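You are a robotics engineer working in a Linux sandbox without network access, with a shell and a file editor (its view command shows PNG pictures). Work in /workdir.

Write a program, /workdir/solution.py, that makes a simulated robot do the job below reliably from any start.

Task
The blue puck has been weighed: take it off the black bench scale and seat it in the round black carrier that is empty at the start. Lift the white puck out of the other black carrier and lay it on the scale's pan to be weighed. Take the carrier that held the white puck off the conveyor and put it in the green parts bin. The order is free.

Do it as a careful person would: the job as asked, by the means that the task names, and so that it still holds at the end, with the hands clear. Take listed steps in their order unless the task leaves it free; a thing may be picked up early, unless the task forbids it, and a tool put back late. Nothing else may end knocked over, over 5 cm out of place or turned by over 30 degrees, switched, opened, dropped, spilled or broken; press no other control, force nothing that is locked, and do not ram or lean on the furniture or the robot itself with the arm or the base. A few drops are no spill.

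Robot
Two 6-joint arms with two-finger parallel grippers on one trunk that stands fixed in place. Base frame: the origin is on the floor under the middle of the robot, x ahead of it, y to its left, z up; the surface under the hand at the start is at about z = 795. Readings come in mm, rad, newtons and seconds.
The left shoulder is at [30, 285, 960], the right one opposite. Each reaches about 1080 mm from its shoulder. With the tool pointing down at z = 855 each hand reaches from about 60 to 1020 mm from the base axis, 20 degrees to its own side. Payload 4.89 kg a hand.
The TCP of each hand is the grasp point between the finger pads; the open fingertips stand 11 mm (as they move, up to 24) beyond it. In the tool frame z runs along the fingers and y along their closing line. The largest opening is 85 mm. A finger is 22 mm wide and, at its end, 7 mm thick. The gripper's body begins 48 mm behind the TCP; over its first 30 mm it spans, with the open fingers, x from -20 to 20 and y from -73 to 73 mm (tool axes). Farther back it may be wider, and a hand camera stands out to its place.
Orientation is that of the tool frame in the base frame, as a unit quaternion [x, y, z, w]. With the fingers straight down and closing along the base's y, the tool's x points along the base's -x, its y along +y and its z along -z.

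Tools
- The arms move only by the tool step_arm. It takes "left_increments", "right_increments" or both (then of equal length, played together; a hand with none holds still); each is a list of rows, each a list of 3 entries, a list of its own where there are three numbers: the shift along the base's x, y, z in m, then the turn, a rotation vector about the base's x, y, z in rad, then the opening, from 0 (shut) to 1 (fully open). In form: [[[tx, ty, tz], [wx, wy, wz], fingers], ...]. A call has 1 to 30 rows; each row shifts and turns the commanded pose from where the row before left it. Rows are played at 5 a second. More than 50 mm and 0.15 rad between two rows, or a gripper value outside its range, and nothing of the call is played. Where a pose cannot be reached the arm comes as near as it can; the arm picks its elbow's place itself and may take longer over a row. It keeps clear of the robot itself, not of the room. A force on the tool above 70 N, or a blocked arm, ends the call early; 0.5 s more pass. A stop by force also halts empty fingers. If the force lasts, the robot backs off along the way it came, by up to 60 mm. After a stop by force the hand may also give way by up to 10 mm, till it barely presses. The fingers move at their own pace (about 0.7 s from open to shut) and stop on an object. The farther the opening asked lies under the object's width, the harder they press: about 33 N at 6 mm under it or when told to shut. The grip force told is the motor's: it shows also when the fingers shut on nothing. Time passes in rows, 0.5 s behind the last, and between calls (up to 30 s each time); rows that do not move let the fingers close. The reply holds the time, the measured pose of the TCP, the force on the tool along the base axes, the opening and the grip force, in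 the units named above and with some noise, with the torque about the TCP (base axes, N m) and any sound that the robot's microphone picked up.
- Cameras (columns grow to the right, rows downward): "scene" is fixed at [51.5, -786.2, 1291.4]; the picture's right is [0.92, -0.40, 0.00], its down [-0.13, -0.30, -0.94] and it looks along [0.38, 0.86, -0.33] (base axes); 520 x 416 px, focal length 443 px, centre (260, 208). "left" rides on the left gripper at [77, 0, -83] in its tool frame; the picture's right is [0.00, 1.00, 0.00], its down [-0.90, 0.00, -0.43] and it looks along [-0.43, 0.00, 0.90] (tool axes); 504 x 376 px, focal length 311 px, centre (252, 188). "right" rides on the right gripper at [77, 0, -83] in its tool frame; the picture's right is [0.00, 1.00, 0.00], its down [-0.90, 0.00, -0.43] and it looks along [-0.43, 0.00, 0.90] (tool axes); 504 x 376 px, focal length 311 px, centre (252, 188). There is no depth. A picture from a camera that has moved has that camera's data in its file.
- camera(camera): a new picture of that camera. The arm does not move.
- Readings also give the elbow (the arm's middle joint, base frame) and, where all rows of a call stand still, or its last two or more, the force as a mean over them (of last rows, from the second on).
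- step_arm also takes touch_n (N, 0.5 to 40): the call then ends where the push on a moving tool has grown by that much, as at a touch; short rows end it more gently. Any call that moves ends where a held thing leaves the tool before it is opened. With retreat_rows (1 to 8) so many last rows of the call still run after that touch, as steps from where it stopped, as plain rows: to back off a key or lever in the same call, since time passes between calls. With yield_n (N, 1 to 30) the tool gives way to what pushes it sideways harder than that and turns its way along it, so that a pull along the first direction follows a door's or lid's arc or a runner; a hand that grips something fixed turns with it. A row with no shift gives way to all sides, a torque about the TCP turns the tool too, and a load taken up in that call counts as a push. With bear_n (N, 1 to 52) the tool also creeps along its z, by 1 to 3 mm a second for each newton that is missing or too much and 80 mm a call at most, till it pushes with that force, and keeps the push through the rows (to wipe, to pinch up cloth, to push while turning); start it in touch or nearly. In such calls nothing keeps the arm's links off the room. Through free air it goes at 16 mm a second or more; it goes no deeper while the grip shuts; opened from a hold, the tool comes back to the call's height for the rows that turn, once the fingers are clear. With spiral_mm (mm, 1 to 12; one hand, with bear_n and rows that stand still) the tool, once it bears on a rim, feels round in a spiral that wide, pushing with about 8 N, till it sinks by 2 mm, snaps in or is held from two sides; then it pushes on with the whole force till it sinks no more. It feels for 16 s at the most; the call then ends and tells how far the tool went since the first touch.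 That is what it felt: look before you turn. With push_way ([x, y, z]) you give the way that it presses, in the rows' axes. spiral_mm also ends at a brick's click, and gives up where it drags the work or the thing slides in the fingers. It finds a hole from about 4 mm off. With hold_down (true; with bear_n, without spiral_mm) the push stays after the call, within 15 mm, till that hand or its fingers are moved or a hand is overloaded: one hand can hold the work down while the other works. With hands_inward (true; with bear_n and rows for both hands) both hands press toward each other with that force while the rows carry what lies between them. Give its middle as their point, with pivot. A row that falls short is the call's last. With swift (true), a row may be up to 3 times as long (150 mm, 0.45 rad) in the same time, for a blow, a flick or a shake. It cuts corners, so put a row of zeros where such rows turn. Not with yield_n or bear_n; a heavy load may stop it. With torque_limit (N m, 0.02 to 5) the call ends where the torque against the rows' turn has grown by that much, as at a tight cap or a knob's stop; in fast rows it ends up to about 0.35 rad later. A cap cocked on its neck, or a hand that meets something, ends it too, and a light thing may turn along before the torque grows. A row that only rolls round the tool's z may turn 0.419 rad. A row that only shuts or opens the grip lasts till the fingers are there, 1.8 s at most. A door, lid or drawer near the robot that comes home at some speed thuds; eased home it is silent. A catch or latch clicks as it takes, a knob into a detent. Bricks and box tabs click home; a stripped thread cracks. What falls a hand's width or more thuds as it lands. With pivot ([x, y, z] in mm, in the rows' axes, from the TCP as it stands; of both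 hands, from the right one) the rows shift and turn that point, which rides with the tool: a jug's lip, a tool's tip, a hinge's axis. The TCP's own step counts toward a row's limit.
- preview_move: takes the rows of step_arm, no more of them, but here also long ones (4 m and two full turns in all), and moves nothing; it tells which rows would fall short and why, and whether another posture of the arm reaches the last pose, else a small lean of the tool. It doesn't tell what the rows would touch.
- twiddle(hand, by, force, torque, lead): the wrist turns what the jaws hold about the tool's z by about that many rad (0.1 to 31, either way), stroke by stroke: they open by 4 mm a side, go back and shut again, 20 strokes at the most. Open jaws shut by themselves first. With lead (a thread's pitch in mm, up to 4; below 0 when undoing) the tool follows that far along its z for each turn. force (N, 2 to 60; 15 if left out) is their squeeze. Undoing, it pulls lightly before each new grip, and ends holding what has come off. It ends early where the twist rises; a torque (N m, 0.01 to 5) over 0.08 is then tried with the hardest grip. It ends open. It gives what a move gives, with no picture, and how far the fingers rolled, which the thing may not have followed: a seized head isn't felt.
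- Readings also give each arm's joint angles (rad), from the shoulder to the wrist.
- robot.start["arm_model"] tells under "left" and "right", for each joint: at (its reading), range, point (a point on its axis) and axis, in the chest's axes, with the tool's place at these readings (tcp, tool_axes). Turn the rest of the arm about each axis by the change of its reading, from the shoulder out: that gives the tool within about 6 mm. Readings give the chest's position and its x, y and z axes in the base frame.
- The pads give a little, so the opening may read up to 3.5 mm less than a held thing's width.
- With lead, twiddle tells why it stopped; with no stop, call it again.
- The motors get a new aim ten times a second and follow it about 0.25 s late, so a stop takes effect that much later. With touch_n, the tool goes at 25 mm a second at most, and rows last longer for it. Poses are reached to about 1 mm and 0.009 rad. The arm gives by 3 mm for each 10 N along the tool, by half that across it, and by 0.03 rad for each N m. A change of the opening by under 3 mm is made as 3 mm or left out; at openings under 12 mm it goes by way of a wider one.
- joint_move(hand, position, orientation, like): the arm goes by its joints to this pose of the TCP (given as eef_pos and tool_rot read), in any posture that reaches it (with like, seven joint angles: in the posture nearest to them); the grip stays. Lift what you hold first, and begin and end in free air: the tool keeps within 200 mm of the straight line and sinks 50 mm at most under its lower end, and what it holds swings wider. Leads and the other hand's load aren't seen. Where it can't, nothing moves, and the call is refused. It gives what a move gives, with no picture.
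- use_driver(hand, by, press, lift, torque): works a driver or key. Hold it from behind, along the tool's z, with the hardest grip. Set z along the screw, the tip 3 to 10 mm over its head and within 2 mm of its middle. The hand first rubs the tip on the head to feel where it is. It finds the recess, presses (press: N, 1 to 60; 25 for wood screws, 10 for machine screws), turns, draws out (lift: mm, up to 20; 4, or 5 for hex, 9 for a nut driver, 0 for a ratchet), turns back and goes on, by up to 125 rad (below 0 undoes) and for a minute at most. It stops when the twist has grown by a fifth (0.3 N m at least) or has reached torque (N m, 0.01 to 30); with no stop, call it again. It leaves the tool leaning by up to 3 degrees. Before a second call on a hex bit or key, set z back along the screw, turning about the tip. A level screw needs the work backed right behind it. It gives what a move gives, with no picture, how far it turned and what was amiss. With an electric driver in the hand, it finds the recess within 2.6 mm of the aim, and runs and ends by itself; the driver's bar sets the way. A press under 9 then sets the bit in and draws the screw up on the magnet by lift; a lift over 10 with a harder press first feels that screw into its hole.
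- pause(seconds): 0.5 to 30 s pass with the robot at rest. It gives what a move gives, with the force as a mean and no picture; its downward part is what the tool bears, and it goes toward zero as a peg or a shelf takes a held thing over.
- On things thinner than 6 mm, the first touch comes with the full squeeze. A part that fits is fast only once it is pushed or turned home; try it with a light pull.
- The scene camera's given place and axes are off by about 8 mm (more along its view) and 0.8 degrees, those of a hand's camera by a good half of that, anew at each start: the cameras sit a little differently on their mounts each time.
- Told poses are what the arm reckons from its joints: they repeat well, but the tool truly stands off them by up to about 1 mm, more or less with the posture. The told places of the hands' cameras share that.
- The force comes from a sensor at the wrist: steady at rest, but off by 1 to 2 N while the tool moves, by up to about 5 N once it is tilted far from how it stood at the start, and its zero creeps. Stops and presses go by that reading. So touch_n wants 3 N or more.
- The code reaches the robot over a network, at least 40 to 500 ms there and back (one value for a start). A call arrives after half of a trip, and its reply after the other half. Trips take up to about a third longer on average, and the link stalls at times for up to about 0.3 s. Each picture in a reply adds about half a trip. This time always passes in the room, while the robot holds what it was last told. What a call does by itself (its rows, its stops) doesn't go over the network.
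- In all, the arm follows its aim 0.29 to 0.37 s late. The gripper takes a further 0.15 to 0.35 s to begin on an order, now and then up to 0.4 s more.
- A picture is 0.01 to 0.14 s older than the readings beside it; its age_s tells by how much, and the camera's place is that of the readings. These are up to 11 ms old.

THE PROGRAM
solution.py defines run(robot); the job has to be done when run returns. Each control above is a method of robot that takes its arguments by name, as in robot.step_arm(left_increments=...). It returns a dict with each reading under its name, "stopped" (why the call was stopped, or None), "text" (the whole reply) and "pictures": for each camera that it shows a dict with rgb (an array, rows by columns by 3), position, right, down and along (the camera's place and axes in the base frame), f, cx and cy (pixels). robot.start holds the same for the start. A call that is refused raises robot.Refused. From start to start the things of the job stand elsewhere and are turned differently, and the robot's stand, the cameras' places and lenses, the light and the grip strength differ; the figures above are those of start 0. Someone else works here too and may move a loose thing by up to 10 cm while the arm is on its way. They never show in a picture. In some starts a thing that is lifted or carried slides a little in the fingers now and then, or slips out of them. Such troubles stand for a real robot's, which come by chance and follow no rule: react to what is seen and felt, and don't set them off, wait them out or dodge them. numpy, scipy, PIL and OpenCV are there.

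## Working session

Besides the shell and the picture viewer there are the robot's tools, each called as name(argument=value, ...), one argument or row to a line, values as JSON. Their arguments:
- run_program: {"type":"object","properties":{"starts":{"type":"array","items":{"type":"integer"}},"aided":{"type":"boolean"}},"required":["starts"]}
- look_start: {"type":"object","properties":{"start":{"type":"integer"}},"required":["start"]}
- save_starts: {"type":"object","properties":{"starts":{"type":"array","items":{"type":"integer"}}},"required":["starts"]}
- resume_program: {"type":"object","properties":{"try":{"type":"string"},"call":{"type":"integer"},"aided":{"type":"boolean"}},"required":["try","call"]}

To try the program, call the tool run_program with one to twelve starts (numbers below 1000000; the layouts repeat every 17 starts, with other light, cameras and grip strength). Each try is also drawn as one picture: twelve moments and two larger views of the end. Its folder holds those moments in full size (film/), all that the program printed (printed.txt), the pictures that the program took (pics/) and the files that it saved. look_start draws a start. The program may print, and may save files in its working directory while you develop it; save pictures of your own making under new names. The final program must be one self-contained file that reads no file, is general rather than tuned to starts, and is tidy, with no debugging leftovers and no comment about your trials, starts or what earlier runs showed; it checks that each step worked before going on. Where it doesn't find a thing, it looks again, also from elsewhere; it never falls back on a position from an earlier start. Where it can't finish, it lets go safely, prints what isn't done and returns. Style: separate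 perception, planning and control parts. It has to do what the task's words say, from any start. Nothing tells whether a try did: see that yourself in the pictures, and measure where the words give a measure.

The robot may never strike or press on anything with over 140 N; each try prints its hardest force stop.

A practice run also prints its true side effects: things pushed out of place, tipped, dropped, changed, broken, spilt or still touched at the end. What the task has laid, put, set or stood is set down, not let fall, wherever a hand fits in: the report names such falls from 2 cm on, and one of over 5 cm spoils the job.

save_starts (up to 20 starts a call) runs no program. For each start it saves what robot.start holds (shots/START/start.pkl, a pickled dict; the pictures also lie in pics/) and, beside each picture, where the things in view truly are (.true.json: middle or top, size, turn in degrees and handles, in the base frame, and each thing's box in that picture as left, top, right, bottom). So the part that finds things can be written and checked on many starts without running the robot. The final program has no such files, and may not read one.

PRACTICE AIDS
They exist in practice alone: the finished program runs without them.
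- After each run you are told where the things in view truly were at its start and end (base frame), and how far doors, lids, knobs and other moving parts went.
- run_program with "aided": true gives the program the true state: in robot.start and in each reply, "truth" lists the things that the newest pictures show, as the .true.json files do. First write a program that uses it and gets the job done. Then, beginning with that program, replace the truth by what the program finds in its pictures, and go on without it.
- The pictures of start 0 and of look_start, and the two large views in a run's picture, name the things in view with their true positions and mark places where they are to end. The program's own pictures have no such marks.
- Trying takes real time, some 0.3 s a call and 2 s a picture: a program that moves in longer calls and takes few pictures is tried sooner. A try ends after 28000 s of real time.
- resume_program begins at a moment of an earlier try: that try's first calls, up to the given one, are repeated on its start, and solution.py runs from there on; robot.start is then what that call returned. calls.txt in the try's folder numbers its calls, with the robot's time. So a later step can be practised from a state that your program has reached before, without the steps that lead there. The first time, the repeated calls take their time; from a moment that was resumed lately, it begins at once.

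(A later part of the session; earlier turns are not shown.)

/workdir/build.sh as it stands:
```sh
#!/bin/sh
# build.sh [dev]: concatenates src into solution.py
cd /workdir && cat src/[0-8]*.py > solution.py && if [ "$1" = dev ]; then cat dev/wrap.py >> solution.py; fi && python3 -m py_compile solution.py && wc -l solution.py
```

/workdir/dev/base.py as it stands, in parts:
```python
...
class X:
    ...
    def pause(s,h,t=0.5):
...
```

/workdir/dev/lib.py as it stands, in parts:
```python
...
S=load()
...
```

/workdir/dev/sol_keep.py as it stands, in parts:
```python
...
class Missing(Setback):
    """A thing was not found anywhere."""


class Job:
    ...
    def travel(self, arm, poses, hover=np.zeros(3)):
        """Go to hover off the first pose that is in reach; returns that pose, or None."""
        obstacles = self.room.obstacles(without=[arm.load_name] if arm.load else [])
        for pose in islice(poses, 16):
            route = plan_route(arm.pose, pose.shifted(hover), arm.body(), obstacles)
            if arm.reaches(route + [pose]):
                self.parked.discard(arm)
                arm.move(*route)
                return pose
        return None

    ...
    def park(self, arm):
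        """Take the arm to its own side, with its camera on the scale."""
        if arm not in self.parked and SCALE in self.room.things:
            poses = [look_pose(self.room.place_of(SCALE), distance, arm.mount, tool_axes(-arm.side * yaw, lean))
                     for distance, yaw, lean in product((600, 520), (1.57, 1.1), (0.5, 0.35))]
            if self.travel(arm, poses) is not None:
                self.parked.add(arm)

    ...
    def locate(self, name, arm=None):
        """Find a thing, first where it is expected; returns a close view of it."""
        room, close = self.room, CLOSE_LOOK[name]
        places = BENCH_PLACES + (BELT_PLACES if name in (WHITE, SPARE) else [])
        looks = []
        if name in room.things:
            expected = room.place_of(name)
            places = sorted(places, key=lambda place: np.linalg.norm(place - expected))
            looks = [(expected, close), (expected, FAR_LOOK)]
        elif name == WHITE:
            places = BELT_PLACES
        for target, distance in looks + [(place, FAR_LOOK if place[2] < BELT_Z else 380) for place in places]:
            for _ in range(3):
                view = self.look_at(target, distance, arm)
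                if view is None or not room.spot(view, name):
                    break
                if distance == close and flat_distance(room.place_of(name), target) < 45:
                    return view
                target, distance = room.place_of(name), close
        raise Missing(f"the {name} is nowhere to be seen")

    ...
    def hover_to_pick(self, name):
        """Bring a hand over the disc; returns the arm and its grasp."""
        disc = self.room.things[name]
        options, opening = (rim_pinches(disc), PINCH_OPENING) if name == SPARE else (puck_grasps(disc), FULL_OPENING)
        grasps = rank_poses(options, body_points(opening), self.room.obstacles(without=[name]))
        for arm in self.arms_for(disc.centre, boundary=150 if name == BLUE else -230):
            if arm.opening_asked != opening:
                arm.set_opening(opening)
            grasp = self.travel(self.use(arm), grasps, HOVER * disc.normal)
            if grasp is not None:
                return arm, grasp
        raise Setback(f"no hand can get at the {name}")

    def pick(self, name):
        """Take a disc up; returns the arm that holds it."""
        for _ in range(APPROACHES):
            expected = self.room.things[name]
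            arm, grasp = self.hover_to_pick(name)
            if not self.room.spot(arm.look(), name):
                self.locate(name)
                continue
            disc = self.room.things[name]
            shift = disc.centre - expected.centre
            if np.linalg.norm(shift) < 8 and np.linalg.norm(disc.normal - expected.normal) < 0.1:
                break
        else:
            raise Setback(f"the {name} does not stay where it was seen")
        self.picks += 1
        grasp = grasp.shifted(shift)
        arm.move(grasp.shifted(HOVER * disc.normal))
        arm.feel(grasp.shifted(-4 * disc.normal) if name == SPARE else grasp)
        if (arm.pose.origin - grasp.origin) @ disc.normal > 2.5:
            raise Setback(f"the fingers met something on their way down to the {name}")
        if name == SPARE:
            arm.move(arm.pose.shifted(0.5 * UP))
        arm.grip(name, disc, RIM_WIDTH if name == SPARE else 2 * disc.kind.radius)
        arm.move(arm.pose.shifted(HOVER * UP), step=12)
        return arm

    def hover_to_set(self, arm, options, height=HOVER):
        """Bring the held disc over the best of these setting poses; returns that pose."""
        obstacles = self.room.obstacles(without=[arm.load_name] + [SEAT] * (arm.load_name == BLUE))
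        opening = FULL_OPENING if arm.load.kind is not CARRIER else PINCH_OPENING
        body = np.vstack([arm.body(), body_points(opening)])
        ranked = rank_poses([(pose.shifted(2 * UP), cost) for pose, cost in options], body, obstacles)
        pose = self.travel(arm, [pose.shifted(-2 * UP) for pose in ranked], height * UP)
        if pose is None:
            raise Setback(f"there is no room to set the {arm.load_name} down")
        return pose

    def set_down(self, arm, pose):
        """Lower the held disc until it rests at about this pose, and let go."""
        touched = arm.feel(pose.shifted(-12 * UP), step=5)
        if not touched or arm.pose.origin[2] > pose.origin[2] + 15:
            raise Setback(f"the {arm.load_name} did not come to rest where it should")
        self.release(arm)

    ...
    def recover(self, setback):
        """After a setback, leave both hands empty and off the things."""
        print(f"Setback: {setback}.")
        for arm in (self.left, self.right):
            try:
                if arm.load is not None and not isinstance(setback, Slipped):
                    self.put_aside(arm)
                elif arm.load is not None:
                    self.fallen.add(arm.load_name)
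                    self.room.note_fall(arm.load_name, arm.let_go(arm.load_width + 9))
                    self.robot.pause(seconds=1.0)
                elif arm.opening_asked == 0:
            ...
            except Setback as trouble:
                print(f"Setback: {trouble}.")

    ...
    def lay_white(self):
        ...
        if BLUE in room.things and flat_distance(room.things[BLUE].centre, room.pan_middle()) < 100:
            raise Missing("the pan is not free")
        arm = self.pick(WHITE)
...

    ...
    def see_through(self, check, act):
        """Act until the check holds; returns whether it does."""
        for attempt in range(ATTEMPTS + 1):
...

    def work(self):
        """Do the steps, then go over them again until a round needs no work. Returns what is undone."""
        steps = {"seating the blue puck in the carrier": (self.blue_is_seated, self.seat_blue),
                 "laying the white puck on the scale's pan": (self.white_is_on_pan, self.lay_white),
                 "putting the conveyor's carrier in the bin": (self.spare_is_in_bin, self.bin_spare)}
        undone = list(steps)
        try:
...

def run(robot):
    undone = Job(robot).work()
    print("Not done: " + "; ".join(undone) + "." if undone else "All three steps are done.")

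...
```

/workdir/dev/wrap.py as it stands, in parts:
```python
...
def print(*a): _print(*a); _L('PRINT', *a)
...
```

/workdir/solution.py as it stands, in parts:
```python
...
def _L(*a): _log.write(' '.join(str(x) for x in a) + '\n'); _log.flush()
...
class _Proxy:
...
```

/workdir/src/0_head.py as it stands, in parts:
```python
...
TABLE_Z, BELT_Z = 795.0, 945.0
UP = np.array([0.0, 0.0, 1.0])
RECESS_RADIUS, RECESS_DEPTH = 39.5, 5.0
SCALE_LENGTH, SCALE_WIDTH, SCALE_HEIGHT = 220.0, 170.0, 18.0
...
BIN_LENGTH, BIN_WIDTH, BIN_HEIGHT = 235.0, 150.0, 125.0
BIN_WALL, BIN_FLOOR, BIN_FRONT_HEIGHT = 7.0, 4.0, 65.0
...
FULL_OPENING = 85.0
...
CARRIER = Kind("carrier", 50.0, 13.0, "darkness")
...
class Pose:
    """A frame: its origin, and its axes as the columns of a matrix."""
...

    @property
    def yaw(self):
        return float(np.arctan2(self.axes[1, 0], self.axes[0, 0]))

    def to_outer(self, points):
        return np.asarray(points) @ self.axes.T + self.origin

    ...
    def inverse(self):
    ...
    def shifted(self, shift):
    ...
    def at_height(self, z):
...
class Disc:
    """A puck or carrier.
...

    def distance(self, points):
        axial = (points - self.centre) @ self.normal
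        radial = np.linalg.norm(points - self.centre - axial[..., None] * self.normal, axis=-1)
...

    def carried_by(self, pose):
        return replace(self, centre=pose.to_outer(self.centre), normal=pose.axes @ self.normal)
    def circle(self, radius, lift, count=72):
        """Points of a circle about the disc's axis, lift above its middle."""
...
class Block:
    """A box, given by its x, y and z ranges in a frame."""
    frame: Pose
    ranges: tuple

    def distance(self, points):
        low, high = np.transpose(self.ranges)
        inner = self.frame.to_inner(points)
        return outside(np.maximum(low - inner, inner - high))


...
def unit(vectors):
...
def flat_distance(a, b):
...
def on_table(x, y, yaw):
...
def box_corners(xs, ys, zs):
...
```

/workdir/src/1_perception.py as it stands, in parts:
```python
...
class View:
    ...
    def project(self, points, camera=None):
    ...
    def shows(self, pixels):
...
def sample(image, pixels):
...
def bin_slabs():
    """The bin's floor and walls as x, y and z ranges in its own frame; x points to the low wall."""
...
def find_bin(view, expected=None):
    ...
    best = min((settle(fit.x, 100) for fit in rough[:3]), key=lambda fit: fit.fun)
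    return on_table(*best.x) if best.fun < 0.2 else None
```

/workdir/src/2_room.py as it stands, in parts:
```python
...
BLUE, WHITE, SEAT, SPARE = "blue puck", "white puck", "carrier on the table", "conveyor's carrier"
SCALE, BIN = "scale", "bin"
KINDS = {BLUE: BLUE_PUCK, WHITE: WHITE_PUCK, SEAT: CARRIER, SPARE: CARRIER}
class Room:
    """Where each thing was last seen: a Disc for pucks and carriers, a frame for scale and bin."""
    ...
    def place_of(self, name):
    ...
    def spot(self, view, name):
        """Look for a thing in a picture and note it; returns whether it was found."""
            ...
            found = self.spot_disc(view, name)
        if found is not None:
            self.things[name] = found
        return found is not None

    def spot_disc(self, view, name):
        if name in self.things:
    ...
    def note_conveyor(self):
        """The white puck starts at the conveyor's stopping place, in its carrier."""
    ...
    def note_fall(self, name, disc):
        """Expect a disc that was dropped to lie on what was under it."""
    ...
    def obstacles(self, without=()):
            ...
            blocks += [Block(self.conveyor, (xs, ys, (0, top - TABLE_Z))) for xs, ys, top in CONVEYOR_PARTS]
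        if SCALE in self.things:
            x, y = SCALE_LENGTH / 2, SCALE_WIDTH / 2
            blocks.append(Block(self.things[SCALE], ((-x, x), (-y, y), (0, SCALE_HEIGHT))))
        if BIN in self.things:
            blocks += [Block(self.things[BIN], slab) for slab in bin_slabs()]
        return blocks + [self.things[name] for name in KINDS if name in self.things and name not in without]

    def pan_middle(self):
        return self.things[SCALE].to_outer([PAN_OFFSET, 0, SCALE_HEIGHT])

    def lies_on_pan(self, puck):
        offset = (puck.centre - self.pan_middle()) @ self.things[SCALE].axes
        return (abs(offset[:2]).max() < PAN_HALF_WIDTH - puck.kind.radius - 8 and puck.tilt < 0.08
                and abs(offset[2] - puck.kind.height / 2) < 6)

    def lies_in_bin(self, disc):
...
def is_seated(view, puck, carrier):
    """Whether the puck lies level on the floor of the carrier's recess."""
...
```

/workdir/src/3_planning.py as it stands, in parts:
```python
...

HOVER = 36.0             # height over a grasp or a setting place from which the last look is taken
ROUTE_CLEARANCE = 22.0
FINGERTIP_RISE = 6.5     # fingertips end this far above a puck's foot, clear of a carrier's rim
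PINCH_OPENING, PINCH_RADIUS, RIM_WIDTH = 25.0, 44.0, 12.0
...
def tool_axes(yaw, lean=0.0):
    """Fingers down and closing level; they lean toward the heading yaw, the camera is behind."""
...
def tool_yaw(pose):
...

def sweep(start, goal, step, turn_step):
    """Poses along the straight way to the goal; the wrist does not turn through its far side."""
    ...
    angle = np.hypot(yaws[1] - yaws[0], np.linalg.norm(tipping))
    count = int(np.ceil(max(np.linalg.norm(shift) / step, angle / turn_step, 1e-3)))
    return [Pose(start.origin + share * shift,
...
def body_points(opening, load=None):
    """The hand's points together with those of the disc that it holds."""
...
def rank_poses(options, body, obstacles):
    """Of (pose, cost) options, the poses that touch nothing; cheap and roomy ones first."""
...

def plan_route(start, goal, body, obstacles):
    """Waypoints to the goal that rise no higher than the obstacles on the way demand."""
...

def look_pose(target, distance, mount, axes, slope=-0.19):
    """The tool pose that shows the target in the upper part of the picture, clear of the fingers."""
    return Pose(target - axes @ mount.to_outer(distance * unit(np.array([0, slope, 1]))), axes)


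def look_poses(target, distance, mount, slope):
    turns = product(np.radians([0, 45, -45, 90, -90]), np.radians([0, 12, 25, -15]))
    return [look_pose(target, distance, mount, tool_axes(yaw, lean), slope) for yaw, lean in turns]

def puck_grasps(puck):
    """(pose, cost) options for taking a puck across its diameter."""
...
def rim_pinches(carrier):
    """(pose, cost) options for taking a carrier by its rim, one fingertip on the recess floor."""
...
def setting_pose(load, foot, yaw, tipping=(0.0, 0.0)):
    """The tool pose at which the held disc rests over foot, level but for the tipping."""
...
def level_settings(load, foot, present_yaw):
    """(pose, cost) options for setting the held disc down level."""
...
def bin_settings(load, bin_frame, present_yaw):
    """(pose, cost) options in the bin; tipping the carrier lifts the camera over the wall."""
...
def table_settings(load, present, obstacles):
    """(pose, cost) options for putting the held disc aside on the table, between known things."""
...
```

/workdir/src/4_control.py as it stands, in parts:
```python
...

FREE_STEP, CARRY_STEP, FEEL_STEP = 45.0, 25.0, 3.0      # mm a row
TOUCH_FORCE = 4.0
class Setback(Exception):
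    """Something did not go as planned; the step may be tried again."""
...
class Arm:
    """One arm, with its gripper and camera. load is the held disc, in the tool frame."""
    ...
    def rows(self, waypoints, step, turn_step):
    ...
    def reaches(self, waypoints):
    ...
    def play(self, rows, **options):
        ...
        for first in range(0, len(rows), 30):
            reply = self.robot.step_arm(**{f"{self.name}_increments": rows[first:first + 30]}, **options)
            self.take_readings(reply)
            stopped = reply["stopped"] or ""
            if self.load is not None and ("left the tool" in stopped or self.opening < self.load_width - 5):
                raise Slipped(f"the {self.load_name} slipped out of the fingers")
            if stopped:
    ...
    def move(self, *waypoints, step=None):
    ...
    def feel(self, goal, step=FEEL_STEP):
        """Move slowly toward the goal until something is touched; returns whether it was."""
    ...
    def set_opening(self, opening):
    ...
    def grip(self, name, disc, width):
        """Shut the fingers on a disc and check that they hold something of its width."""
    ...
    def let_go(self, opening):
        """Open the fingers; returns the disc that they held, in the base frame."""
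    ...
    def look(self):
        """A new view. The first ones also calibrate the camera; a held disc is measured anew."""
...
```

View /workdir/dev/z.png

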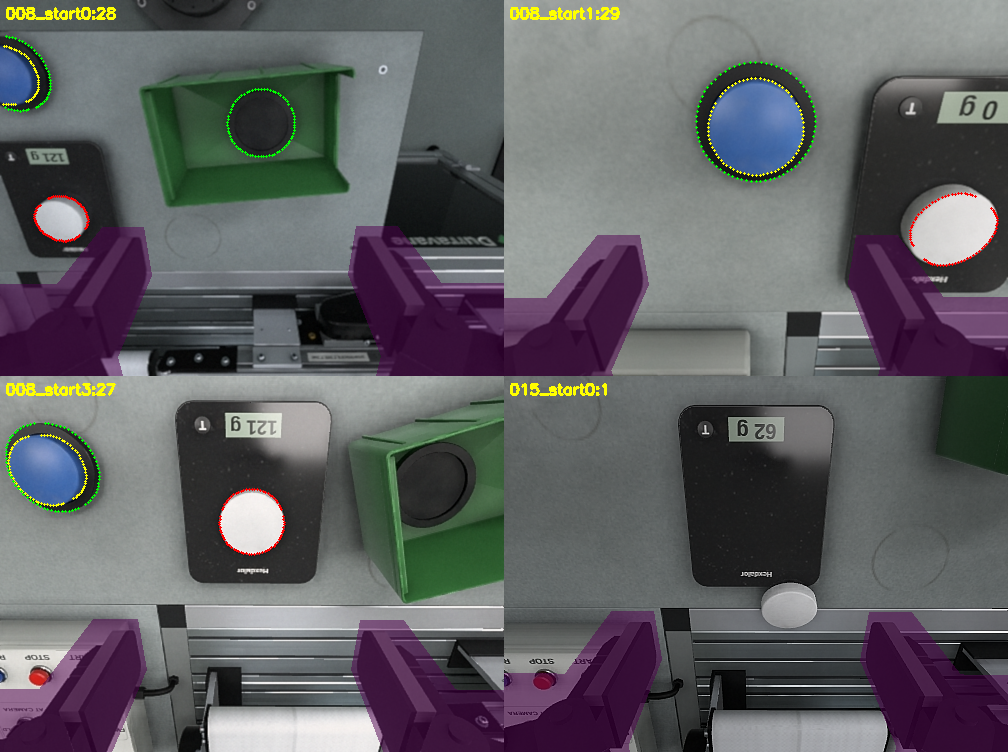

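```bash
cd /workdir; cp -r src dev/src_v1; python3 - <<'EOF'
import re
def sub(f,a,b):
    s=open(f).read(); assert s.count(a)==1,(f,a,s.count(a)); open(f,'w').write(s.replace(a,b))
h='src/0_head.py'
sub(h,'''    def distance(self, points):
        axial =''','''    @property
    def corners(self):
        return np.vstack([self.circle(self.kind.radius, side * self.kind.height / 2) for side in (-1, 1)])

    def distance(self, points):
        axial =''')
sub(h,'''    ranges: tuple

''','''    ranges: tuple

    @property
    def corners(self):
        return self.frame.to_outer(box_corners(*self.ranges))

''')
p='src/3_planning.py'
s=open(p).read()
a=s.index('def plan_route'); b=s.index('def look_pose(')
s=s[:a]+'''class Terrain:
    """A floor plan of how high the obstacles stand, as they are and widened by the route margins."""
    CELL, CORNER, SIZE = 2.5, np.array([-400.0, -1200.0]), 960

    def __init__(self, obstacles):
        plan = np.zeros((self.SIZE, self.SIZE), np.float32)
        for corners in sorted((thing.corners for thing in obstacles), key=lambda points: points[:, 2].max()):
            cv2.fillConvexPoly(plan, cv2.convexHull(self.cells(corners)), corners[:, 2].max())
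        sizes = [2 * round(margin / self.CELL) + 1 for margin in (0, END_MARGIN, ROUTE_MARGIN)]
        self.plans = np.array([cv2.dilate(plan, cv2.getStructuringElement(cv2.MORPH_ELLIPSE, (size, size)))
                               for size in sizes])

    def cells(self, points):
        return np.round((points[..., :2] - self.CORNER) / self.CELL).astype(np.int32)

    def height(self, points, plan=0):
        cells = np.clip(self.cells(points), 0, self.SIZE - 1)
        return self.plans[plan, cells[..., 1], cells[..., 0]]

    def safe_height(self, places, turns, body, ends):
        """The lowest level on which the body passes a row of places, turning as given.

        Close to the route's ends it may pass nearer to things, since it has to be there.
        """
        offsets = body @ np.swapaxes(turns, -1, -2)
        from_ends = np.min([np.linalg.norm((places - end.origin)[..., :2], axis=-1) for end in ends], axis=0)
        ground = self.height(places[..., None, :] + offsets, np.where(from_ends < 30, 1, 2)[..., None])
        needed = np.max(ground - offsets[..., 2], axis=(-1, -2)) + ROUTE_MARGIN
        return np.maximum(needed, min(end.origin[2] for end in ends))


def plan_route(start, goal, body, terrain):
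    """Waypoints for an empty hand that rise no higher than the things on the way demand."""
    poses = [start, *sweep(start, goal, 15, 0.15)]
    z = terrain.safe_height(np.array([pose.origin for pose in poses]),
                            np.array([pose.axes for pose in poses]), body, (start, goal))
    return [pose.at_height(z) for pose in (start, goal) if pose.origin[2] < z] + [goal]


def plan_carries(start, goal, body, load, terrain, delicate):
    """Routes of two level legs for a held disc, the safest first.

    A route is the safer the less far the disc would fall from it, above all near delicate things.
    """
    steps = np.arange(-240, 241, 40)
    bends = np.vstack([goal.origin, start.origin, (start.origin + goal.origin) / 2 + box_corners(steps, steps, [0])])
    turns = np.array([pose.axes for pose in [start, *sweep(start, goal, least_count=23)]])
    first, second = (terrain.safe_height(np.linspace(a, b, len(axes), axis=1), axes, body, (start, goal))
                     for a, b, axes in ((start.origin, bends, turns), (bends, goal.origin, [goal.axes] * 24)))
    routes = np.stack(np.broadcast_arrays(start.origin, start.origin, bends, bends, goal.origin, goal.origin), 1)
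    routes[:, 1:5, 2] = np.column_stack([first, first, second, second])

    centres = np.linspace(routes[:, :-1], routes[:, 1:], 16) + goal.axes @ load.centre
    falls = centres[..., 2] - load.kind.height / 2 - terrain.height(centres)
    gaps = np.min([thing.distance(centres * [1, 1, 0] + UP * TABLE_Z) for thing in delicate], axis=0)
    risks = 25 + falls + 10 * np.clip(1 - gaps / 100, 0, 1) * np.maximum(falls - 30, 0)
    costs = np.sum(risks.mean(axis=0) * np.linalg.norm(np.diff(routes, axis=1), axis=-1), axis=1)
    return [[Pose(route[1], start.axes)] + [Pose(place, goal.axes) for place in route[2:]]
            for route in routes[[*np.argsort(costs)[:2], 0]]]


'''+s[b:]
s=s.replace('''def sweep(start, goal, step, turn_step):''','''def sweep(start, goal, step=np.inf, turn_step=np.inf, least_count=1):''')
s=s.replace("angle / turn_step, 1e-3)))","angle / turn_step, least_count)))")
s=s.replace('''HOVER = 36.0             # height over a grasp or a setting place from which the last look is taken
ROUTE_CLEARANCE = 22.0
''','''HOVER = 34.0             # height over a grasp or a setting place from which the last look is taken
ROUTE_MARGIN, END_MARGIN = 20.0, 5.0
''')
s=s.replace('''def look_pose(target, distance, mount, axes, slope=-0.19):''','''def look_pose(target, distance, mount, axes):''').replace("unit(np.array([0, slope, 1]))","unit(np.array([0, -0.19, 1]))")
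s=s.replace('''def look_poses(target, distance, mount, slope):
    turns = product(np.radians([0, 45, -45, 90, -90]), np.radians([0, 12, 25, -15]))
    return [look_pose(target, distance, mount, tool_axes(yaw, lean), slope) for yaw, lean in turns]''','''def look_poses(target, distance, mount):
    """(pose, cost) options for looking at the target."""
    turns = product(np.radians([0, 45, -45, 90, -90]), np.radians([0, 12, 25, -15]))
    return [(look_pose(target, distance, mount, tool_axes(*angles)), order) for order, angles in enumerate(turns)]''')
open(p,'w').write(s)

r='src/2_room.py'
sub(r,'''        if found is not None:
            self.things[name] = found
''','''        if found is not None:
            self.things[name] = found
            if name == WHITE and self.conveyor is None:
                self.note_conveyor()
''')
sub(r,'''        if SCALE in self.things:
            x, y = SCALE_LENGTH / 2, SCALE_WIDTH / 2
            blocks.append(Block(self.things[SCALE], ((-x, x), (-y, y), (0, SCALE_HEIGHT))))
        if BIN in self.things:
            blocks += [Block(self.things[BIN], slab) for slab in bin_slabs()]
        return blocks + [self.things[name] for name in KINDS if name in self.things and name not in without]
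''','''        if BIN in self.things:
            blocks += [Block(self.things[BIN], slab) for slab in bin_slabs()]
        return blocks + self.delicate_things(without)

    def delicate_things(self, without=()):
        things = [self.things[name] for name in KINDS if name in self.things and name not in without]
        if SCALE in self.things:
            x, y = SCALE_LENGTH / 2, SCALE_WIDTH / 2
            things.append(Block(self.things[SCALE], ((-x, x), (-y, y), (0, SCALE_HEIGHT))))
        return things
''')
c='src/4_control.py'
sub(c,'45.0, 25.0, 3.0 ','45.0, 30.0, 3.0 ')
sub(c,'''            reply = self.robot.step_arm(**{f"{self.name}_increments": rows[first:first + 30]}, **options)
''','''            try:
                reply = self.robot.step_arm(**{f"{self.name}_increments": rows[first:first + 30]}, **options)
            except self.robot.Refused as refusal:
                raise Setback(f"a move was refused: {refusal}") from refusal
''')
sub('src/1_perception.py','''    return on_table(*best.x) if best.fun < 0.2 else None
''','''    return on_table(*best.x) if best.fun < 0.2 else None


def shows_black_in_bin(view, frame):
    """Whether something black, lying in whatever way, covers part of the bin's floor."""
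    xs, ys = (np.arange(15 - size / 2, size / 2 - 15, 2) for size in (BIN_LENGTH, BIN_WIDTH))
    pixels = view.project(frame.to_outer(box_corners(xs, ys, [BIN_FLOOR])))
    brightness, greenness = sample(view.brightness, pixels), sample(view.greenness, pixels)
    return np.mean(view.shows(pixels) & (greenness < 0.07) & (brightness < np.median(brightness))) > 0.03
''')
EOF
cat > src/5_job.py <<'EOF'

# ======================================================================================
# The job
# ======================================================================================

ROUNDS, ATTEMPTS, APPROACHES = 3, 8, 5
FAR_LOOK, BELT_LOOK = 480.0, 380.0
CLOSE_LOOK = {BLUE: 250.0, WHITE: 290.0, SEAT: 250.0, SPARE: 290.0, SCALE: 380.0, BIN: 430.0}
BENCH_PLACES = [np.array([x, y, TABLE_Z]) for x, y in
                [(470, -220), (430, 270), (620, 50), (280, -280), (620, -400), (620, 400), (280, 50),
                 (300, 480), (450, -620)]]
BELT_PLACES = [np.array([x, y, BELT_Z]) for x, y in [(830, 160), (830, -120), (830, 420)]]


class Missing(Setback):
    """A thing was not found anywhere."""


class Job:
    def __init__(self, robot):
        self.robot = robot
        self.left, self.right = Arm(robot, "left"), Arm(robot, "right")
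        self.room = Room()
        self.parked = set()
        self.fallen = set()
        self.picks = 0

    # ---- Getting about ----------------------------------------------------------------

    def other(self, arm):
        return self.right if arm is self.left else self.left

    def arms_for(self, name, place):
        """Both arms, first the one that suits this thing at this place."""
        boundary = 130 if name in (BLUE, SEAT) else -200
        return (self.left, self.right) if place[1] > boundary else (self.right, self.left)

    def travel(self, arm, poses, hover=np.zeros(3)):
        """Go to hover off the first pose that is in reach; returns that pose, or None."""
        without = [] if arm.load is None else [arm.load_name]
        terrain, body = Terrain(self.room.obstacles(without)), arm.body()
        for pose in islice(poses, 16):
            goal = pose.shifted(hover)
            if arm.load is None:
                routes = [plan_route(arm.pose, goal, body, terrain)]
            else:
                routes = plan_carries(arm.pose, goal, body, arm.load, terrain, self.room.delicate_things(without))
            for route in routes:
                if arm.reaches(route + [pose]):
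                    self.parked.discard(arm)
                    arm.move(*route)
                    return pose
        return None

    def use(self, arm):
        self.park(self.other(arm))
        return arm

    def park(self, arm):
        """Take the arm to its own side, with its camera on the scale."""
        if arm not in self.parked and SCALE in self.room.things:
            poses = [look_pose(self.room.place_of(SCALE), distance, arm.mount, tool_axes(-arm.side * yaw, lean))
                     for distance, yaw, lean in product((600, 520), (1.57, 1.1), (0.5, 0.35))]
            if self.travel(arm, poses) is not None:
                self.parked.add(arm)

    # ---- Looking ----------------------------------------------------------------------

    def look_at(self, name, target, distance):
        """A view of the place where a thing may be, or None if no hand gets there."""
        for arm in self.arms_for(name, target):
            poses = rank_poses(look_poses(target, distance, arm.mount), body_points(FULL_OPENING),
                               self.room.obstacles())
            if self.travel(self.use(arm), poses) is not None:
                if arm.opening_asked < FULL_OPENING:
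                    arm.set_opening(FULL_OPENING)
                return arm.look()
        return None

    def locate(self, name):
        """Find a thing, first where it is expected; returns a close view of it."""
        room, close = self.room, CLOSE_LOOK[name]
        places = BENCH_PLACES + (BELT_PLACES if name in (WHITE, SPARE) else [])
        looks = []
        if name in room.things:
            expected = room.place_of(name)
            places = sorted(places, key=lambda place: np.linalg.norm(place - expected))
            looks = [(expected, close), (expected, FAR_LOOK)]
        elif name == WHITE:
            places = BELT_PLACES
        looks += [(place, FAR_LOOK if place[2] < BELT_Z else BELT_LOOK) for place in places]
        for target, distance in looks:
            for _ in range(3):
                view = self.look_at(name, target, distance)
                if view is None or not room.spot(view, name):
                    break
                if distance == close and flat_distance(room.place_of(name), target) < 45:
                    return view
                target, distance = room.place_of(name), close
        raise Missing(f"the {name} is nowhere to be seen")

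    def survey(self):
        """Get to know where everything stands, from afar where that is enough."""
        for place, names in zip(BENCH_PLACES, [(BLUE, SEAT, SCALE), (BIN,)]):
            view = self.look_at(names[0], place, FAR_LOOK)
            for name in names if view else ():
                self.room.spot(view, name)
        for name in (SCALE, BIN, WHITE, SEAT):
            if name == BIN or name not in self.room.things:
                self.locate(name)

    # ---- Picking up and setting down --------------------------------------------------

    def hover_to_pick(self, name):
        """Bring a hand over the disc; returns the arm and its grasp."""
        disc = self.room.things[name]
        options, opening = (rim_pinches(disc), PINCH_OPENING) if name == SPARE else (puck_grasps(disc), FULL_OPENING)
        grasps = rank_poses(options, body_points(opening), self.room.obstacles(without=[name]))
        for arm in self.arms_for(name, disc.centre):
            if arm.opening_asked != opening:
                arm.set_opening(opening)
            grasp = self.travel(self.use(arm), grasps, HOVER * disc.normal)
            if grasp is not None:
                return arm, grasp
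        raise Setback(f"no hand can get at the {name}")

    def approach(self, name):
        """Hover over a disc until two looks agree on its place; returns the arm and its grasp."""
        confirmed = False
        for _ in range(APPROACHES):
            expected = self.room.things[name]
            arm, grasp = self.hover_to_pick(name)
            if self.room.spot(arm.look(), name) or confirmed:
                if self.room.things[name].is_near(expected):
                    return arm, grasp.shifted(self.room.things[name].centre - expected.centre)
            else:
                self.locate(name)
                confirmed = self.room.things[name].is_near(expected)
        raise Setback(f"the {name} does not stay where it was seen")

    def pick(self, name):
        """Take a disc up; returns the arm that holds it."""
        arm, grasp = self.approach(name)
        disc = self.room.things[name]
        self.picks += 1
        arm.move(grasp.shifted(HOVER * disc.normal))
        arm.feel(grasp.shifted(-4 * disc.normal) if name == SPARE else grasp)
        if (arm.pose.origin - grasp.origin) @ disc.normal > 2.5:
            raise Setback(f"the fingers met something on their way down to the {name}")
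        if name == SPARE:
            arm.move(arm.pose.shifted(0.5 * UP))
        arm.grip(name, disc, RIM_WIDTH if name == SPARE else 2 * disc.kind.radius)
        arm.move(arm.pose.shifted(ROUTE_MARGIN * UP), step=10)
        return arm

    def hover_to_set(self, arm, options, height):
        """Bring the held disc over the best of these setting poses; returns that pose."""
        obstacles = self.room.obstacles(without=[arm.load_name] + [SEAT] * (arm.load_name == BLUE))
        opening = FULL_OPENING if arm.load.kind is not CARRIER else PINCH_OPENING
        body = np.vstack([arm.body(), body_points(opening)])
        ranked = rank_poses([(pose.shifted(2 * UP), cost) for pose, cost in options], body, obstacles)
        pose = self.travel(arm, [pose.shifted(-2 * UP) for pose in ranked], height * UP)
        if pose is None:
            raise Setback(f"there is no room to set the {arm.load_name} down")
        return pose

    def set_down(self, arm, pose):
        """Lower the held disc until it rests at about this pose, and let go.

        A carrier that is held by its rim may turn in the fingers before it pushes back.
        """
        touched = arm.feel(pose.shifted(-9 * UP), step=5)
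        if not (touched or arm.load.kind is CARRIER) or arm.pose.origin[2] > pose.origin[2] + 15:
            raise Setback(f"the {arm.load_name} did not come to rest where it should")
        self.release(arm)

    def release(self, arm):
        name = arm.load_name
        self.room.things[name] = arm.let_go(PINCH_OPENING if name == SPARE else FULL_OPENING)
        self.fallen.discard(name)
        arm.move(arm.pose.shifted(HOVER * UP), step=15)

    def put_aside(self, arm):
        """Set the held disc down on a free part of the table, or else on what is under it."""
        try:
            options = table_settings(arm.load, arm.pose, self.room.obstacles(without=[arm.load_name]))
            self.set_down(arm, self.hover_to_set(arm, options, ROUTE_MARGIN))
        except Slipped:
            raise
        except Setback:
            arm.feel(arm.pose.shifted((TABLE_Z - 9 - arm.load.carried_by(arm.pose).lowest) * UP), step=5)
            self.release(arm)

    def recover(self, setback):
        """After a setback, leave both hands empty."""
        print(f"Setback: {setback}.")
        for arm in (self.left, self.right):
            try:
                if arm.load is not None and not isinstance(setback, Slipped):
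                    self.put_aside(arm)
                elif arm.load is not None:
                    self.fallen.add(arm.load_name)
                    self.room.note_fall(arm.load_name, arm.let_go(arm.load_width + 9))
                    self.robot.pause(seconds=1.0)
                elif arm.opening_asked == 0:
                    arm.set_opening(arm.opening + 14)
            except Slipped as slip:
                self.recover(slip)
            except Setback as trouble:
                print(f"Setback: {trouble}.")

    # ---- The three steps, each with its check -----------------------------------------

    def blue_is_seated(self):
        self.locate(SEAT)
        view = self.locate(BLUE)
        puck, seat = self.room.things[BLUE], self.room.things[SEAT]
        return (flat_distance(puck.centre, seat.centre) < 20 and is_seated(view, puck, seat)
                and BLUE not in self.fallen)

    def seat_blue(self):
        room = self.room
        arm = self.pick(BLUE)
        for _ in range(APPROACHES):
            expected = room.things[SEAT]
            options = level_settings(arm.load, expected.top - RECESS_DEPTH * UP, tool_yaw(arm.pose))
            self.hover_to_set(arm, options, HOVER)
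            if not room.spot(arm.look(), SEAT):
                raise Setback(f"the {SEAT} is not where it was")
            if room.things[SEAT].is_near(expected) and self.lower_into_seat(arm):
                return self.release(arm)
        raise Setback(f"the {BLUE} does not go into the carrier")

    def lower_into_seat(self, arm):
        floor = np.array([*self.room.things[SEAT].centre[:2], TABLE_Z + CARRIER.height - RECESS_DEPTH])
        seated = setting_pose(arm.load, floor, tool_yaw(arm.pose))
        over_rim = seated.shifted((RECESS_DEPTH + 4) * UP)
        if not arm.feel(over_rim, step=5) and flat_distance(arm.pose.origin, over_rim.origin) > 0.3:
            arm.move(over_rim)
        return arm.feel(seated.shifted(-5 * UP)) and arm.pose.origin[2] < seated.origin[2] + 2.2

    def white_is_on_pan(self):
        self.locate(WHITE)
        if self.room.things[WHITE].lowest > BELT_Z - 30:
            return False
        self.locate(SCALE)
        return self.room.lies_on_pan(self.room.things[WHITE]) and WHITE not in self.fallen

    def lay_white(self):
        room = self.room
        if BLUE in room.things and flat_distance(room.things[BLUE].centre, room.pan_middle()) < 100:
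            raise Missing("the pan is not free")
        arm = self.pick(WHITE)
        for _ in range(APPROACHES):
            expected = room.pan_middle()
            pose = self.hover_to_set(arm, level_settings(arm.load, expected, tool_yaw(arm.pose)), ROUTE_MARGIN)
            room.spot(self.other(arm).look(), SCALE)
            if flat_distance(room.pan_middle(), expected) < 14:
                arm.look()
                return self.set_down(arm, setting_pose(arm.load, expected, tool_yaw(pose)))
        raise Setback(f"the {SCALE} does not stay where it was seen")

    def spare_is_in_bin(self):
        try:
            self.locate(SPARE)
        except Missing:
            if shows_black_in_bin(self.locate(BIN), self.room.things[BIN]):
                return True
            raise
        if self.room.things[SPARE].lowest > BELT_Z - 30:
            return False
        self.locate(BIN)
        return self.room.lies_in_bin(self.room.things[SPARE])

    def bin_spare(self):
        room = self.room
        arm = self.pick(SPARE)
        for _ in range(APPROACHES):
            expected, load = room.things[BIN], arm.load
            pose = self.hover_to_set(arm, bin_settings(load, expected, tool_yaw(arm.pose)), BIN_HEIGHT + ROUTE_MARGIN)
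            if not room.spot(arm.look(), BIN):
                raise Setback(f"the {BIN} is not where it was")
            ends = [[BIN_LENGTH / 2, 0, 0], [-BIN_LENGTH / 2, 0, 0]]
            if abs(room.things[BIN].to_outer(ends) - expected.to_outer(ends)).max() < 6 and arm.load.is_near(load):
                return self.set_down(arm, pose)
        raise Setback(f"the {BIN} does not stay where it was seen")

    # ---- The whole --------------------------------------------------------------------

    def see_through(self, check, act):
        """Act until the check holds; returns whether it does."""
        for attempt in range(ATTEMPTS + 1):
            try:
                if check():
                    return True
                if attempt < ATTEMPTS:
                    act()
            except Setback as setback:
                self.recover(setback)
                if isinstance(setback, Missing):
                    break
        return False

    def work(self):
        """Do the steps, then go over them again until a round needs no work. Returns what is undone."""
        steps = {"seating the blue puck in the carrier": (self.blue_is_seated, self.seat_blue),
                 "laying the white puck on the scale's pan": (self.white_is_on_pan, self.lay_white),
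                 "putting the conveyor's carrier in the bin": (self.spare_is_in_bin, self.bin_spare)}
        undone = list(steps)
        try:
            self.survey()
            for _ in range(ROUNDS):
                picks = self.picks
                undone = [title for title, step in steps.items() if not self.see_through(*step)]
                if self.picks == picks:
                    break
            for arm in (self.left, self.right):
                self.park(arm)
        except Setback as setback:
            self.recover(setback)
        return undone


def run(robot):
    undone = Job(robot).work()
    print("Not done: " + "; ".join(undone) + "." if undone else "All three steps are done.")
EOF
python3 - <<'EOF'
f='/workdir/src/0_head.py'; s=open(f).read()
s=s.replace('''    def carried_by(self, pose):''','''    def is_near(self, other):
        return np.linalg.norm(self.centre - other.centre) < 8 and np.linalg.norm(self.normal - other.normal) < 0.1

    def carried_by(self, pose):''')
open(f,'w').write(s)
EOF
cd dev; cat > t2.py <<'EOF'
from lib import *
import time
L={3:((846,164),(488,154,107)),0:((796,114),(332,181,-85)),6:((896,164),(487,167,147)),8:((846,164),(470,171,-75)),9:((846,114),(384,289,148))}
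for k,(W,B) in L.items():
    room=S.Room(); room.things[S.WHITE]=S.Disc(S.WHITE_PUCK,np.array([*W,962.5]),S.UP); room.note_conveyor()
    room.things[S.SCALE]=S.on_table(W[0]-326,W[1]-249,0); room.things[S.BIN]=S.on_table(B[0],B[1],np.radians(B[2]))
    for lean in (0,0.21):
        start=S.Pose(np.array([*W,993.]),S.tool_axes(0,lean)); load=S.Disc(S.WHITE_PUCK,np.array([*W,982.5]),S.UP).carried_by(start.inverse())
        goal=S.setting_pose(load,room.pan_middle(),0).shifted(20*S.UP)
        t=time.time(); T=S.Terrain(room.obstacles([S.WHITE])); t1=time.time()-t
        body=S.body_points(76,load); R=S.plan_carries(start,goal,body,load,T,room.delicate_things([S.WHITE]))
        print(k,len(body),f'{t1:.2f} {time.time()-t:.2f}',[(p.origin-[*W,0]).round().astype(int).tolist() for p in R[0]])
EOF
python3 t2.py
```

```text
3 921 0.04 0.68 [[0, 0, 998], [-194, -204, 998], [-194, -204, 886], [-308, -249, 886], [-308, -249, 853]]
3 921 0.02 0.48 [[0, 0, 998], [-194, -204, 998], [-194, -204, 853], [-308, -249, 853], [-308, -249, 853]]
0 921 0.02 0.40 [[0, 0, 998], [-194, -44, 998], [-194, -44, 853], [-308, -249, 853], [-308, -249, 853]]
0 921 0.01 0.37 [[0, 0, 998], [-194, -44, 998], [-194, -44, 853], [-308, -249, 853], [-308, -249, 853]]
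6 921 0.02 0.39 [[0, 0, 998], [-194, -44, 998], [-194, -44, 862], [-308, -249, 862], [-308, -249, 853]]
6 921 0.02 0.47 [[0, 0, 998], [-194, -44, 998], [-194, -44, 884], [-308, -249, 884], [-308, -249, 853]]
8 921 0.02 0.38 [[0, 0, 998], [-354, -84, 998], [-354, -84, 900], [-308, -249, 900], [-308, -249, 853]]
8 921 0.02 0.37 [[0, 0, 998], [-354, -84, 998], [-354, -84, 900], [-308, -249, 900], [-308, -249, 853]]
9 921 0.02 0.38 [[0, 0, 998], [-194, -44, 998], [-194, -44, 853], [-308, -249, 853], [-308, -249, 853]]
9 921 0.02 0.37 [[0, 0, 998], [-194, -44, 998], [-194, -44, 853], [-308, -249, 853], [-308, -249, 853]]
```

```bash
cd /workdir; python3 - <<'EOF'
p='src/3_planning.py'
s=open(p).read()
a=s.index('    def safe_height'); b=s.index('def look_pose(')
s=s[:a]+'''    def safe_heights(self, places, poses, body):
        """For rows of places, the lowest heights at which the body passes, turned as in the poses.

        Close to the first and the last pose it may pass nearer to things, since it has to be there.
        """
        offsets = np.array([body @ pose.axes.T for pose in poses], np.float32)
        from_ends = np.minimum(*(np.linalg.norm((places - poses[i].origin)[..., :2], axis=-1) for i in (0, -1)))
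        ground = self.height(places[..., None, :] + offsets, np.where(from_ends < 30, 1, 2)[..., None])
        return np.max(ground - offsets[..., 2], axis=-1) + ROUTE_MARGIN


def plan_route(start, goal, body, terrain):
    """Waypoints for an empty hand that rise no higher than the things on the way demand."""
    poses = [start, *sweep(start, goal, 15, 0.15)]
    z = terrain.safe_heights(np.array([pose.origin for pose in poses]), poses, body).max()
    z = max(z, min(start.origin[2], goal.origin[2]))
    return [pose.at_height(z) for pose in (start, goal) if pose.origin[2] < z] + [goal]


def plan_carries(start, goal, body, load, terrain, delicate):
    """A few routes for a held disc, with one bend and as low as may be; the safest first.

    A route is the safer the less far the disc would fall from it, above all near delicate things.
    """
    leg, steps = 20, np.arange(-210, 211, 30)
    poses = [start, *sweep(start, goal, least_count=2 * leg)]
    bends = poses[leg].origin + np.vstack([np.zeros(3), box_corners(steps, steps, [0])])
    places = np.hstack([np.linspace(start.origin, bends, leg, endpoint=False, axis=1),
                        np.linspace(bends, goal.origin, leg + 1, axis=1)])
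    rises = np.ceil((terrain.safe_heights(places, poses, body) - goal.origin[2] - 3) / 6) * 6
    rises[:, -1] = np.maximum(rises[:, -1], 0)
    rises[:, 0] = np.maximum(rises[:, 0], min(start.origin[2] - goal.origin[2], 0))
    rises = np.minimum(np.maximum.accumulate(rises, 1), np.maximum.accumulate(rises[:, ::-1], 1)[:, ::-1])
    routes = np.repeat(places, 2, axis=1)
    routes[:, 1:-1, 2] = goal.origin[2] + np.repeat(np.maximum(rises[:, :-1], rises[:, 1:]), 2, axis=1)

    centres = (routes[:, :-1] + routes[:, 1:]) / 2 + poses[leg].axes @ load.centre
    falls = centres[..., 2] - load.kind.height / 2 - terrain.height(centres)
    gaps = np.min([thing.distance(centres * [1, 1, 0] + UP * TABLE_Z) for thing in delicate], axis=0)
    risks = 25 + falls + 10 * np.clip(1 - gaps / 100, 0, 1) * np.maximum(falls - 30, 0)
    costs = np.sum(risks * np.linalg.norm(np.diff(routes, axis=1), axis=-1), axis=1)

    def corners(route):
        at_step = abs(np.diff(route[:, 2])) > 0.5
        return [Pose(route[i], poses[i // 2].axes) for i in range(1, len(route) - 1)
                if at_step[i - 1] or at_step[i] or i == 2 * leg] + [goal]

    return [corners(route) for route in routes[[*np.argsort(costs)[:2], 0]]]


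'''+s[b:]
open(p,'w').write(s)
EOF
cd dev; python3 t2.py
```

```text
3 921 0.04 1.17 [[0, 0, 997], [-32, -107, 997], [-32, -107, 991], [-35, -118, 991], [-35, -118, 985], [-64, -214, 985], [-186, -232, 985], [-186, -232, 883], [-210, -235, 883], [-210, -235, 853], [-308, -249, 853]]
3 921 0.03 0.61 [[0, 0, 997], [-32, -107, 997], [-32, -107, 991], [-35, -118, 991], [-35, -118, 985], [-64, -214, 985], [-186, -232, 985], [-186, -232, 853], [-308, -249, 853]]
0 921 0.03 0.61 [[0, 0, 997], [-107, -32, 997], [-107, -32, 985], [-171, -52, 985], [-171, -52, 889], [-193, -58, 889], [-193, -58, 883], [-203, -61, 883], [-203, -61, 853], [-214, -64, 853], [-308, -249, 853]]
0 921 0.02 0.61 [[0, 0, 997], [-110, -39, 997], [-110, -39, 985], [-175, -61, 985], [-175, -61, 877], [-184, -64, 877], [-184, -64, 853], [-308, -249, 853]]
6 921 0.02 0.92 [[0, 0, 997], [-107, -32, 997], [-107, -32, 985], [-171, -52, 985], [-171, -52, 889], [-193, -58, 889], [-193, -58, 883], [-203, -61, 883], [-203, -61, 859], [-214, -64, 859], [-266, -166, 859], [-266, -166, 853], [-308, -249, 853]]
6 921 0.01 0.46 [[0, 0, 997], [-110, -21, 997], [-110, -21, 985], [-175, -33, 985], [-175, -33, 883], [-184, -34, 883], [-258, -163, 883], [-258, -163, 853], [-308, -249, 853]]
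8 921 0.01 0.49 [[0, 0, 997], [-109, -19, 997], [-109, -19, 985], [-182, -32, 985], [-182, -32, 961], [-364, -64, 961], [-364, -64, 901], [-333, -166, 901], [-333, -166, 895], [-330, -175, 895], [-330, -175, 883], [-328, -184, 883], [-328, -184, 859], [-322, -203, 859], [-322, -203, 853], [-308, -249, 853]]
8 921 0.02 0.56 [[0, 0, 997], [-109, -19, 997], [-109, -19, 985], [-182, -32, 985], [-182, -32, 961], [-364, -64, 961], [-364, -64, 901], [-333, -166, 901], [-333, -166, 895], [-330, -175, 895], [-330, -175, 883], [-328, -184, 883], [-328, -184, 859], [-322, -203, 859], [-322, -203, 853], [-308, -249, 853]]
9 921 0.02 0.48 [[0, 0, 997], [-107, -32, 997], [-107, -32, 985], [-171, -52, 985], [-171, -52, 889], [-193, -58, 889], [-193, -58, 883], [-203, -61, 883], [-203, -61, 853], [-214, -64, 853], [-308, -249, 853]]
9 921 0.02 0.44 [[0, 0, 997], [-110, -39, 997], [-110, -39, 985], [-175, -61, 985], [-175, -61, 877], [-184, -64, 877], [-184, -64, 853], [-308, -249, 853]]
```

```bash
cd /workdir; python3 - <<'EOF'
def sub(f,a,b,n=1):
    s=open(f).read(); assert s.count(a)==n,(f,a,s.count(a)); open(f,'w').write(s.replace(a,b))
r='src/2_room.py'
sub(r,'''        if BIN in self.things:
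            blocks += [Block(self.things[BIN], slab) for slab in bin_slabs()]
        return blocks + self.delicate_things(without)

    def delicate_things(self, without=()):
        things = [self.things[name] for name in KINDS if name in self.things and name not in without]
''','''        return blocks + self.loose_things(without)

    def loose_things(self, without=()):
        things = [self.things[name] for name in KINDS if name in self.things and name not in without]
        if BIN in self.things:
            things += [Block(self.things[BIN], slab) for slab in bin_slabs()]
''')
p='src/3_planning.py'
sub(p,'delicate):','loose_things):'); sub(p,'in delicate]','in loose_things]'); sub(p,'near delicate things','near other things'); sub(p,'gaps / 100','gaps / 60')
sub('src/5_job.py','delicate_things','loose_things'); sub('dev/t2.py','delicate_things','loose_things')
EOF
cd dev; python3 t2.py
```

```text
3 921 0.04 1.12 [[0, 0, 997], [-86, -86, 997], [-86, -86, 985], [-182, -182, 985], [-182, -182, 889], [-193, -193, 889], [-193, -193, 883], [-203, -204, 883], [-203, -204, 853], [-214, -214, 853], [-308, -249, 853]]
3 921 0.03 0.50 [[0, 0, 997], [-26, -116, 997], [-26, -116, 985], [-34, -154, 985], [-185, -206, 985], [-185, -206, 853], [-308, -249, 853]]
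0 921 0.02 0.48 [[0, 0, 997], [-110, -39, 997], [-110, -39, 985], [-175, -61, 985], [-175, -61, 889], [-184, -64, 889], [-184, -64, 883], [-203, -92, 883], [-203, -92, 853], [-308, -249, 853]]
0 921 0.02 0.55 [[0, 0, 997], [-110, -39, 997], [-110, -39, 985], [-175, -61, 985], [-175, -61, 877], [-184, -64, 877], [-184, -64, 853], [-308, -249, 853]]
6 921 0.02 0.71 [[0, 0, 997], [-101, -52, 997], [-101, -52, 985], [-184, -94, 985], [-184, -94, 883], [-203, -118, 883], [-203, -118, 853], [-308, -249, 853]]
6 921 0.02 0.57 [[0, 0, 997], [-34, 56, 997], [-116, -36, 997], [-116, -36, 985], [-185, -112, 985], [-185, -112, 859], [-240, -173, 859], [-240, -173, 853], [-308, -249, 853]]
8 921 0.02 0.54 [[0, 0, 997], [-92, -62, 997], [-92, -62, 985], [-184, -124, 985], [-184, -124, 883], [-203, -143, 883], [-203, -143, 853], [-308, -249, 853]]
8 921 0.02 0.64 [[0, 0, 997], [-64, -34, 997], [-101, -67, 997], [-101, -67, 985], [-186, -142, 985], [-186, -142, 859], [-235, -185, 859], [-235, -185, 853], [-308, -249, 853]]
9 921 0.02 0.93 [[0, 0, 997], [-110, -39, 997], [-110, -39, 985], [-175, -61, 985], [-175, -61, 889], [-184, -64, 889], [-184, -64, 883], [-203, -92, 883], [-203, -92, 853], [-308, -249, 853]]
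9 921 0.02 0.60 [[0, 0, 997], [-110, -39, 997], [-110, -39, 985], [-175, -61, 985], [-175, -61, 877], [-184, -64, 877], [-184, -64, 853], [-308, -249, 853]]
```

```bash
cd /workdir; cat > dev/collect.py <<'EOF'

# ---- data collection with truth ----
def run(robot):
  try:
    P = _Proxy(robot); job = Job(P); room = job.room
    job.survey(); job.locate(BLUE)
    real = Room.spot
    def spot(s, v, name):
        old = s.things.get(name); ok = real(s, v, name)
        if name in (WHITE, SPARE, BLUE):
            T = [t for t in P.truth if t['name'] == ('puck carrier' if name == SPARE else 'puck') and 'centre' in t]
            T = [t for t in T if flat_distance(np.array(t['centre']), old.centre) < 150]
            if not T: return ok
            t = min(T, key=lambda t: np.linalg.norm(np.array(t['centre']) - old.centre)); c = np.array([*t['centre'][:2], np.mean(t['foot_top_z'])])
            if not ok or np.linalg.norm(s.things[name].centre - c) > 5:
                _L('   TRUTH USED', name, c); s.things[name] = Disc(old.kind, c, UP)
            return True
        return ok
    Room.spot = spot
    def shift(name, rel, z):
        for k in range(3):
            try:
                job.locate(name); arm = job.pick(name)
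                foot = np.array([*room.conveyor.to_outer([*rel, 0])[:2], z])
                opts = level_settings(arm.load, foot, tool_yaw(arm.pose))
                job.set_down(arm, job.hover_to_set(arm, opts, 20))
                for d in (480, 380):
                    v = job.look_at(name, foot + [20, -50, 0], d)
                    if v: room.spot(v, name)
                return
            except Setback as s: job.recover(s)
    job.see_through(job.blue_is_seated, job.seat_blue)
    for rel, z in (((-50, 100), 945), ((-60, -200), 945), ((-178, -40), 795), ((-178, -120), 795), ((-370, -249), 813)): shift(WHITE, rel, z)
    for rel, z in (((-90, -10), 945), ((-178, -30), 795), ((-255, -249), 813), ((-178, -130), 795)): shift(SPARE, rel, z)
    job.locate(SPARE); job.pick(SPARE)
  except Exception: print(_tb.format_exc()[-900:])
EOF
./build.sh dev; cat dev/collect.py >> solution.py
```

```text
1403 solution.py
```

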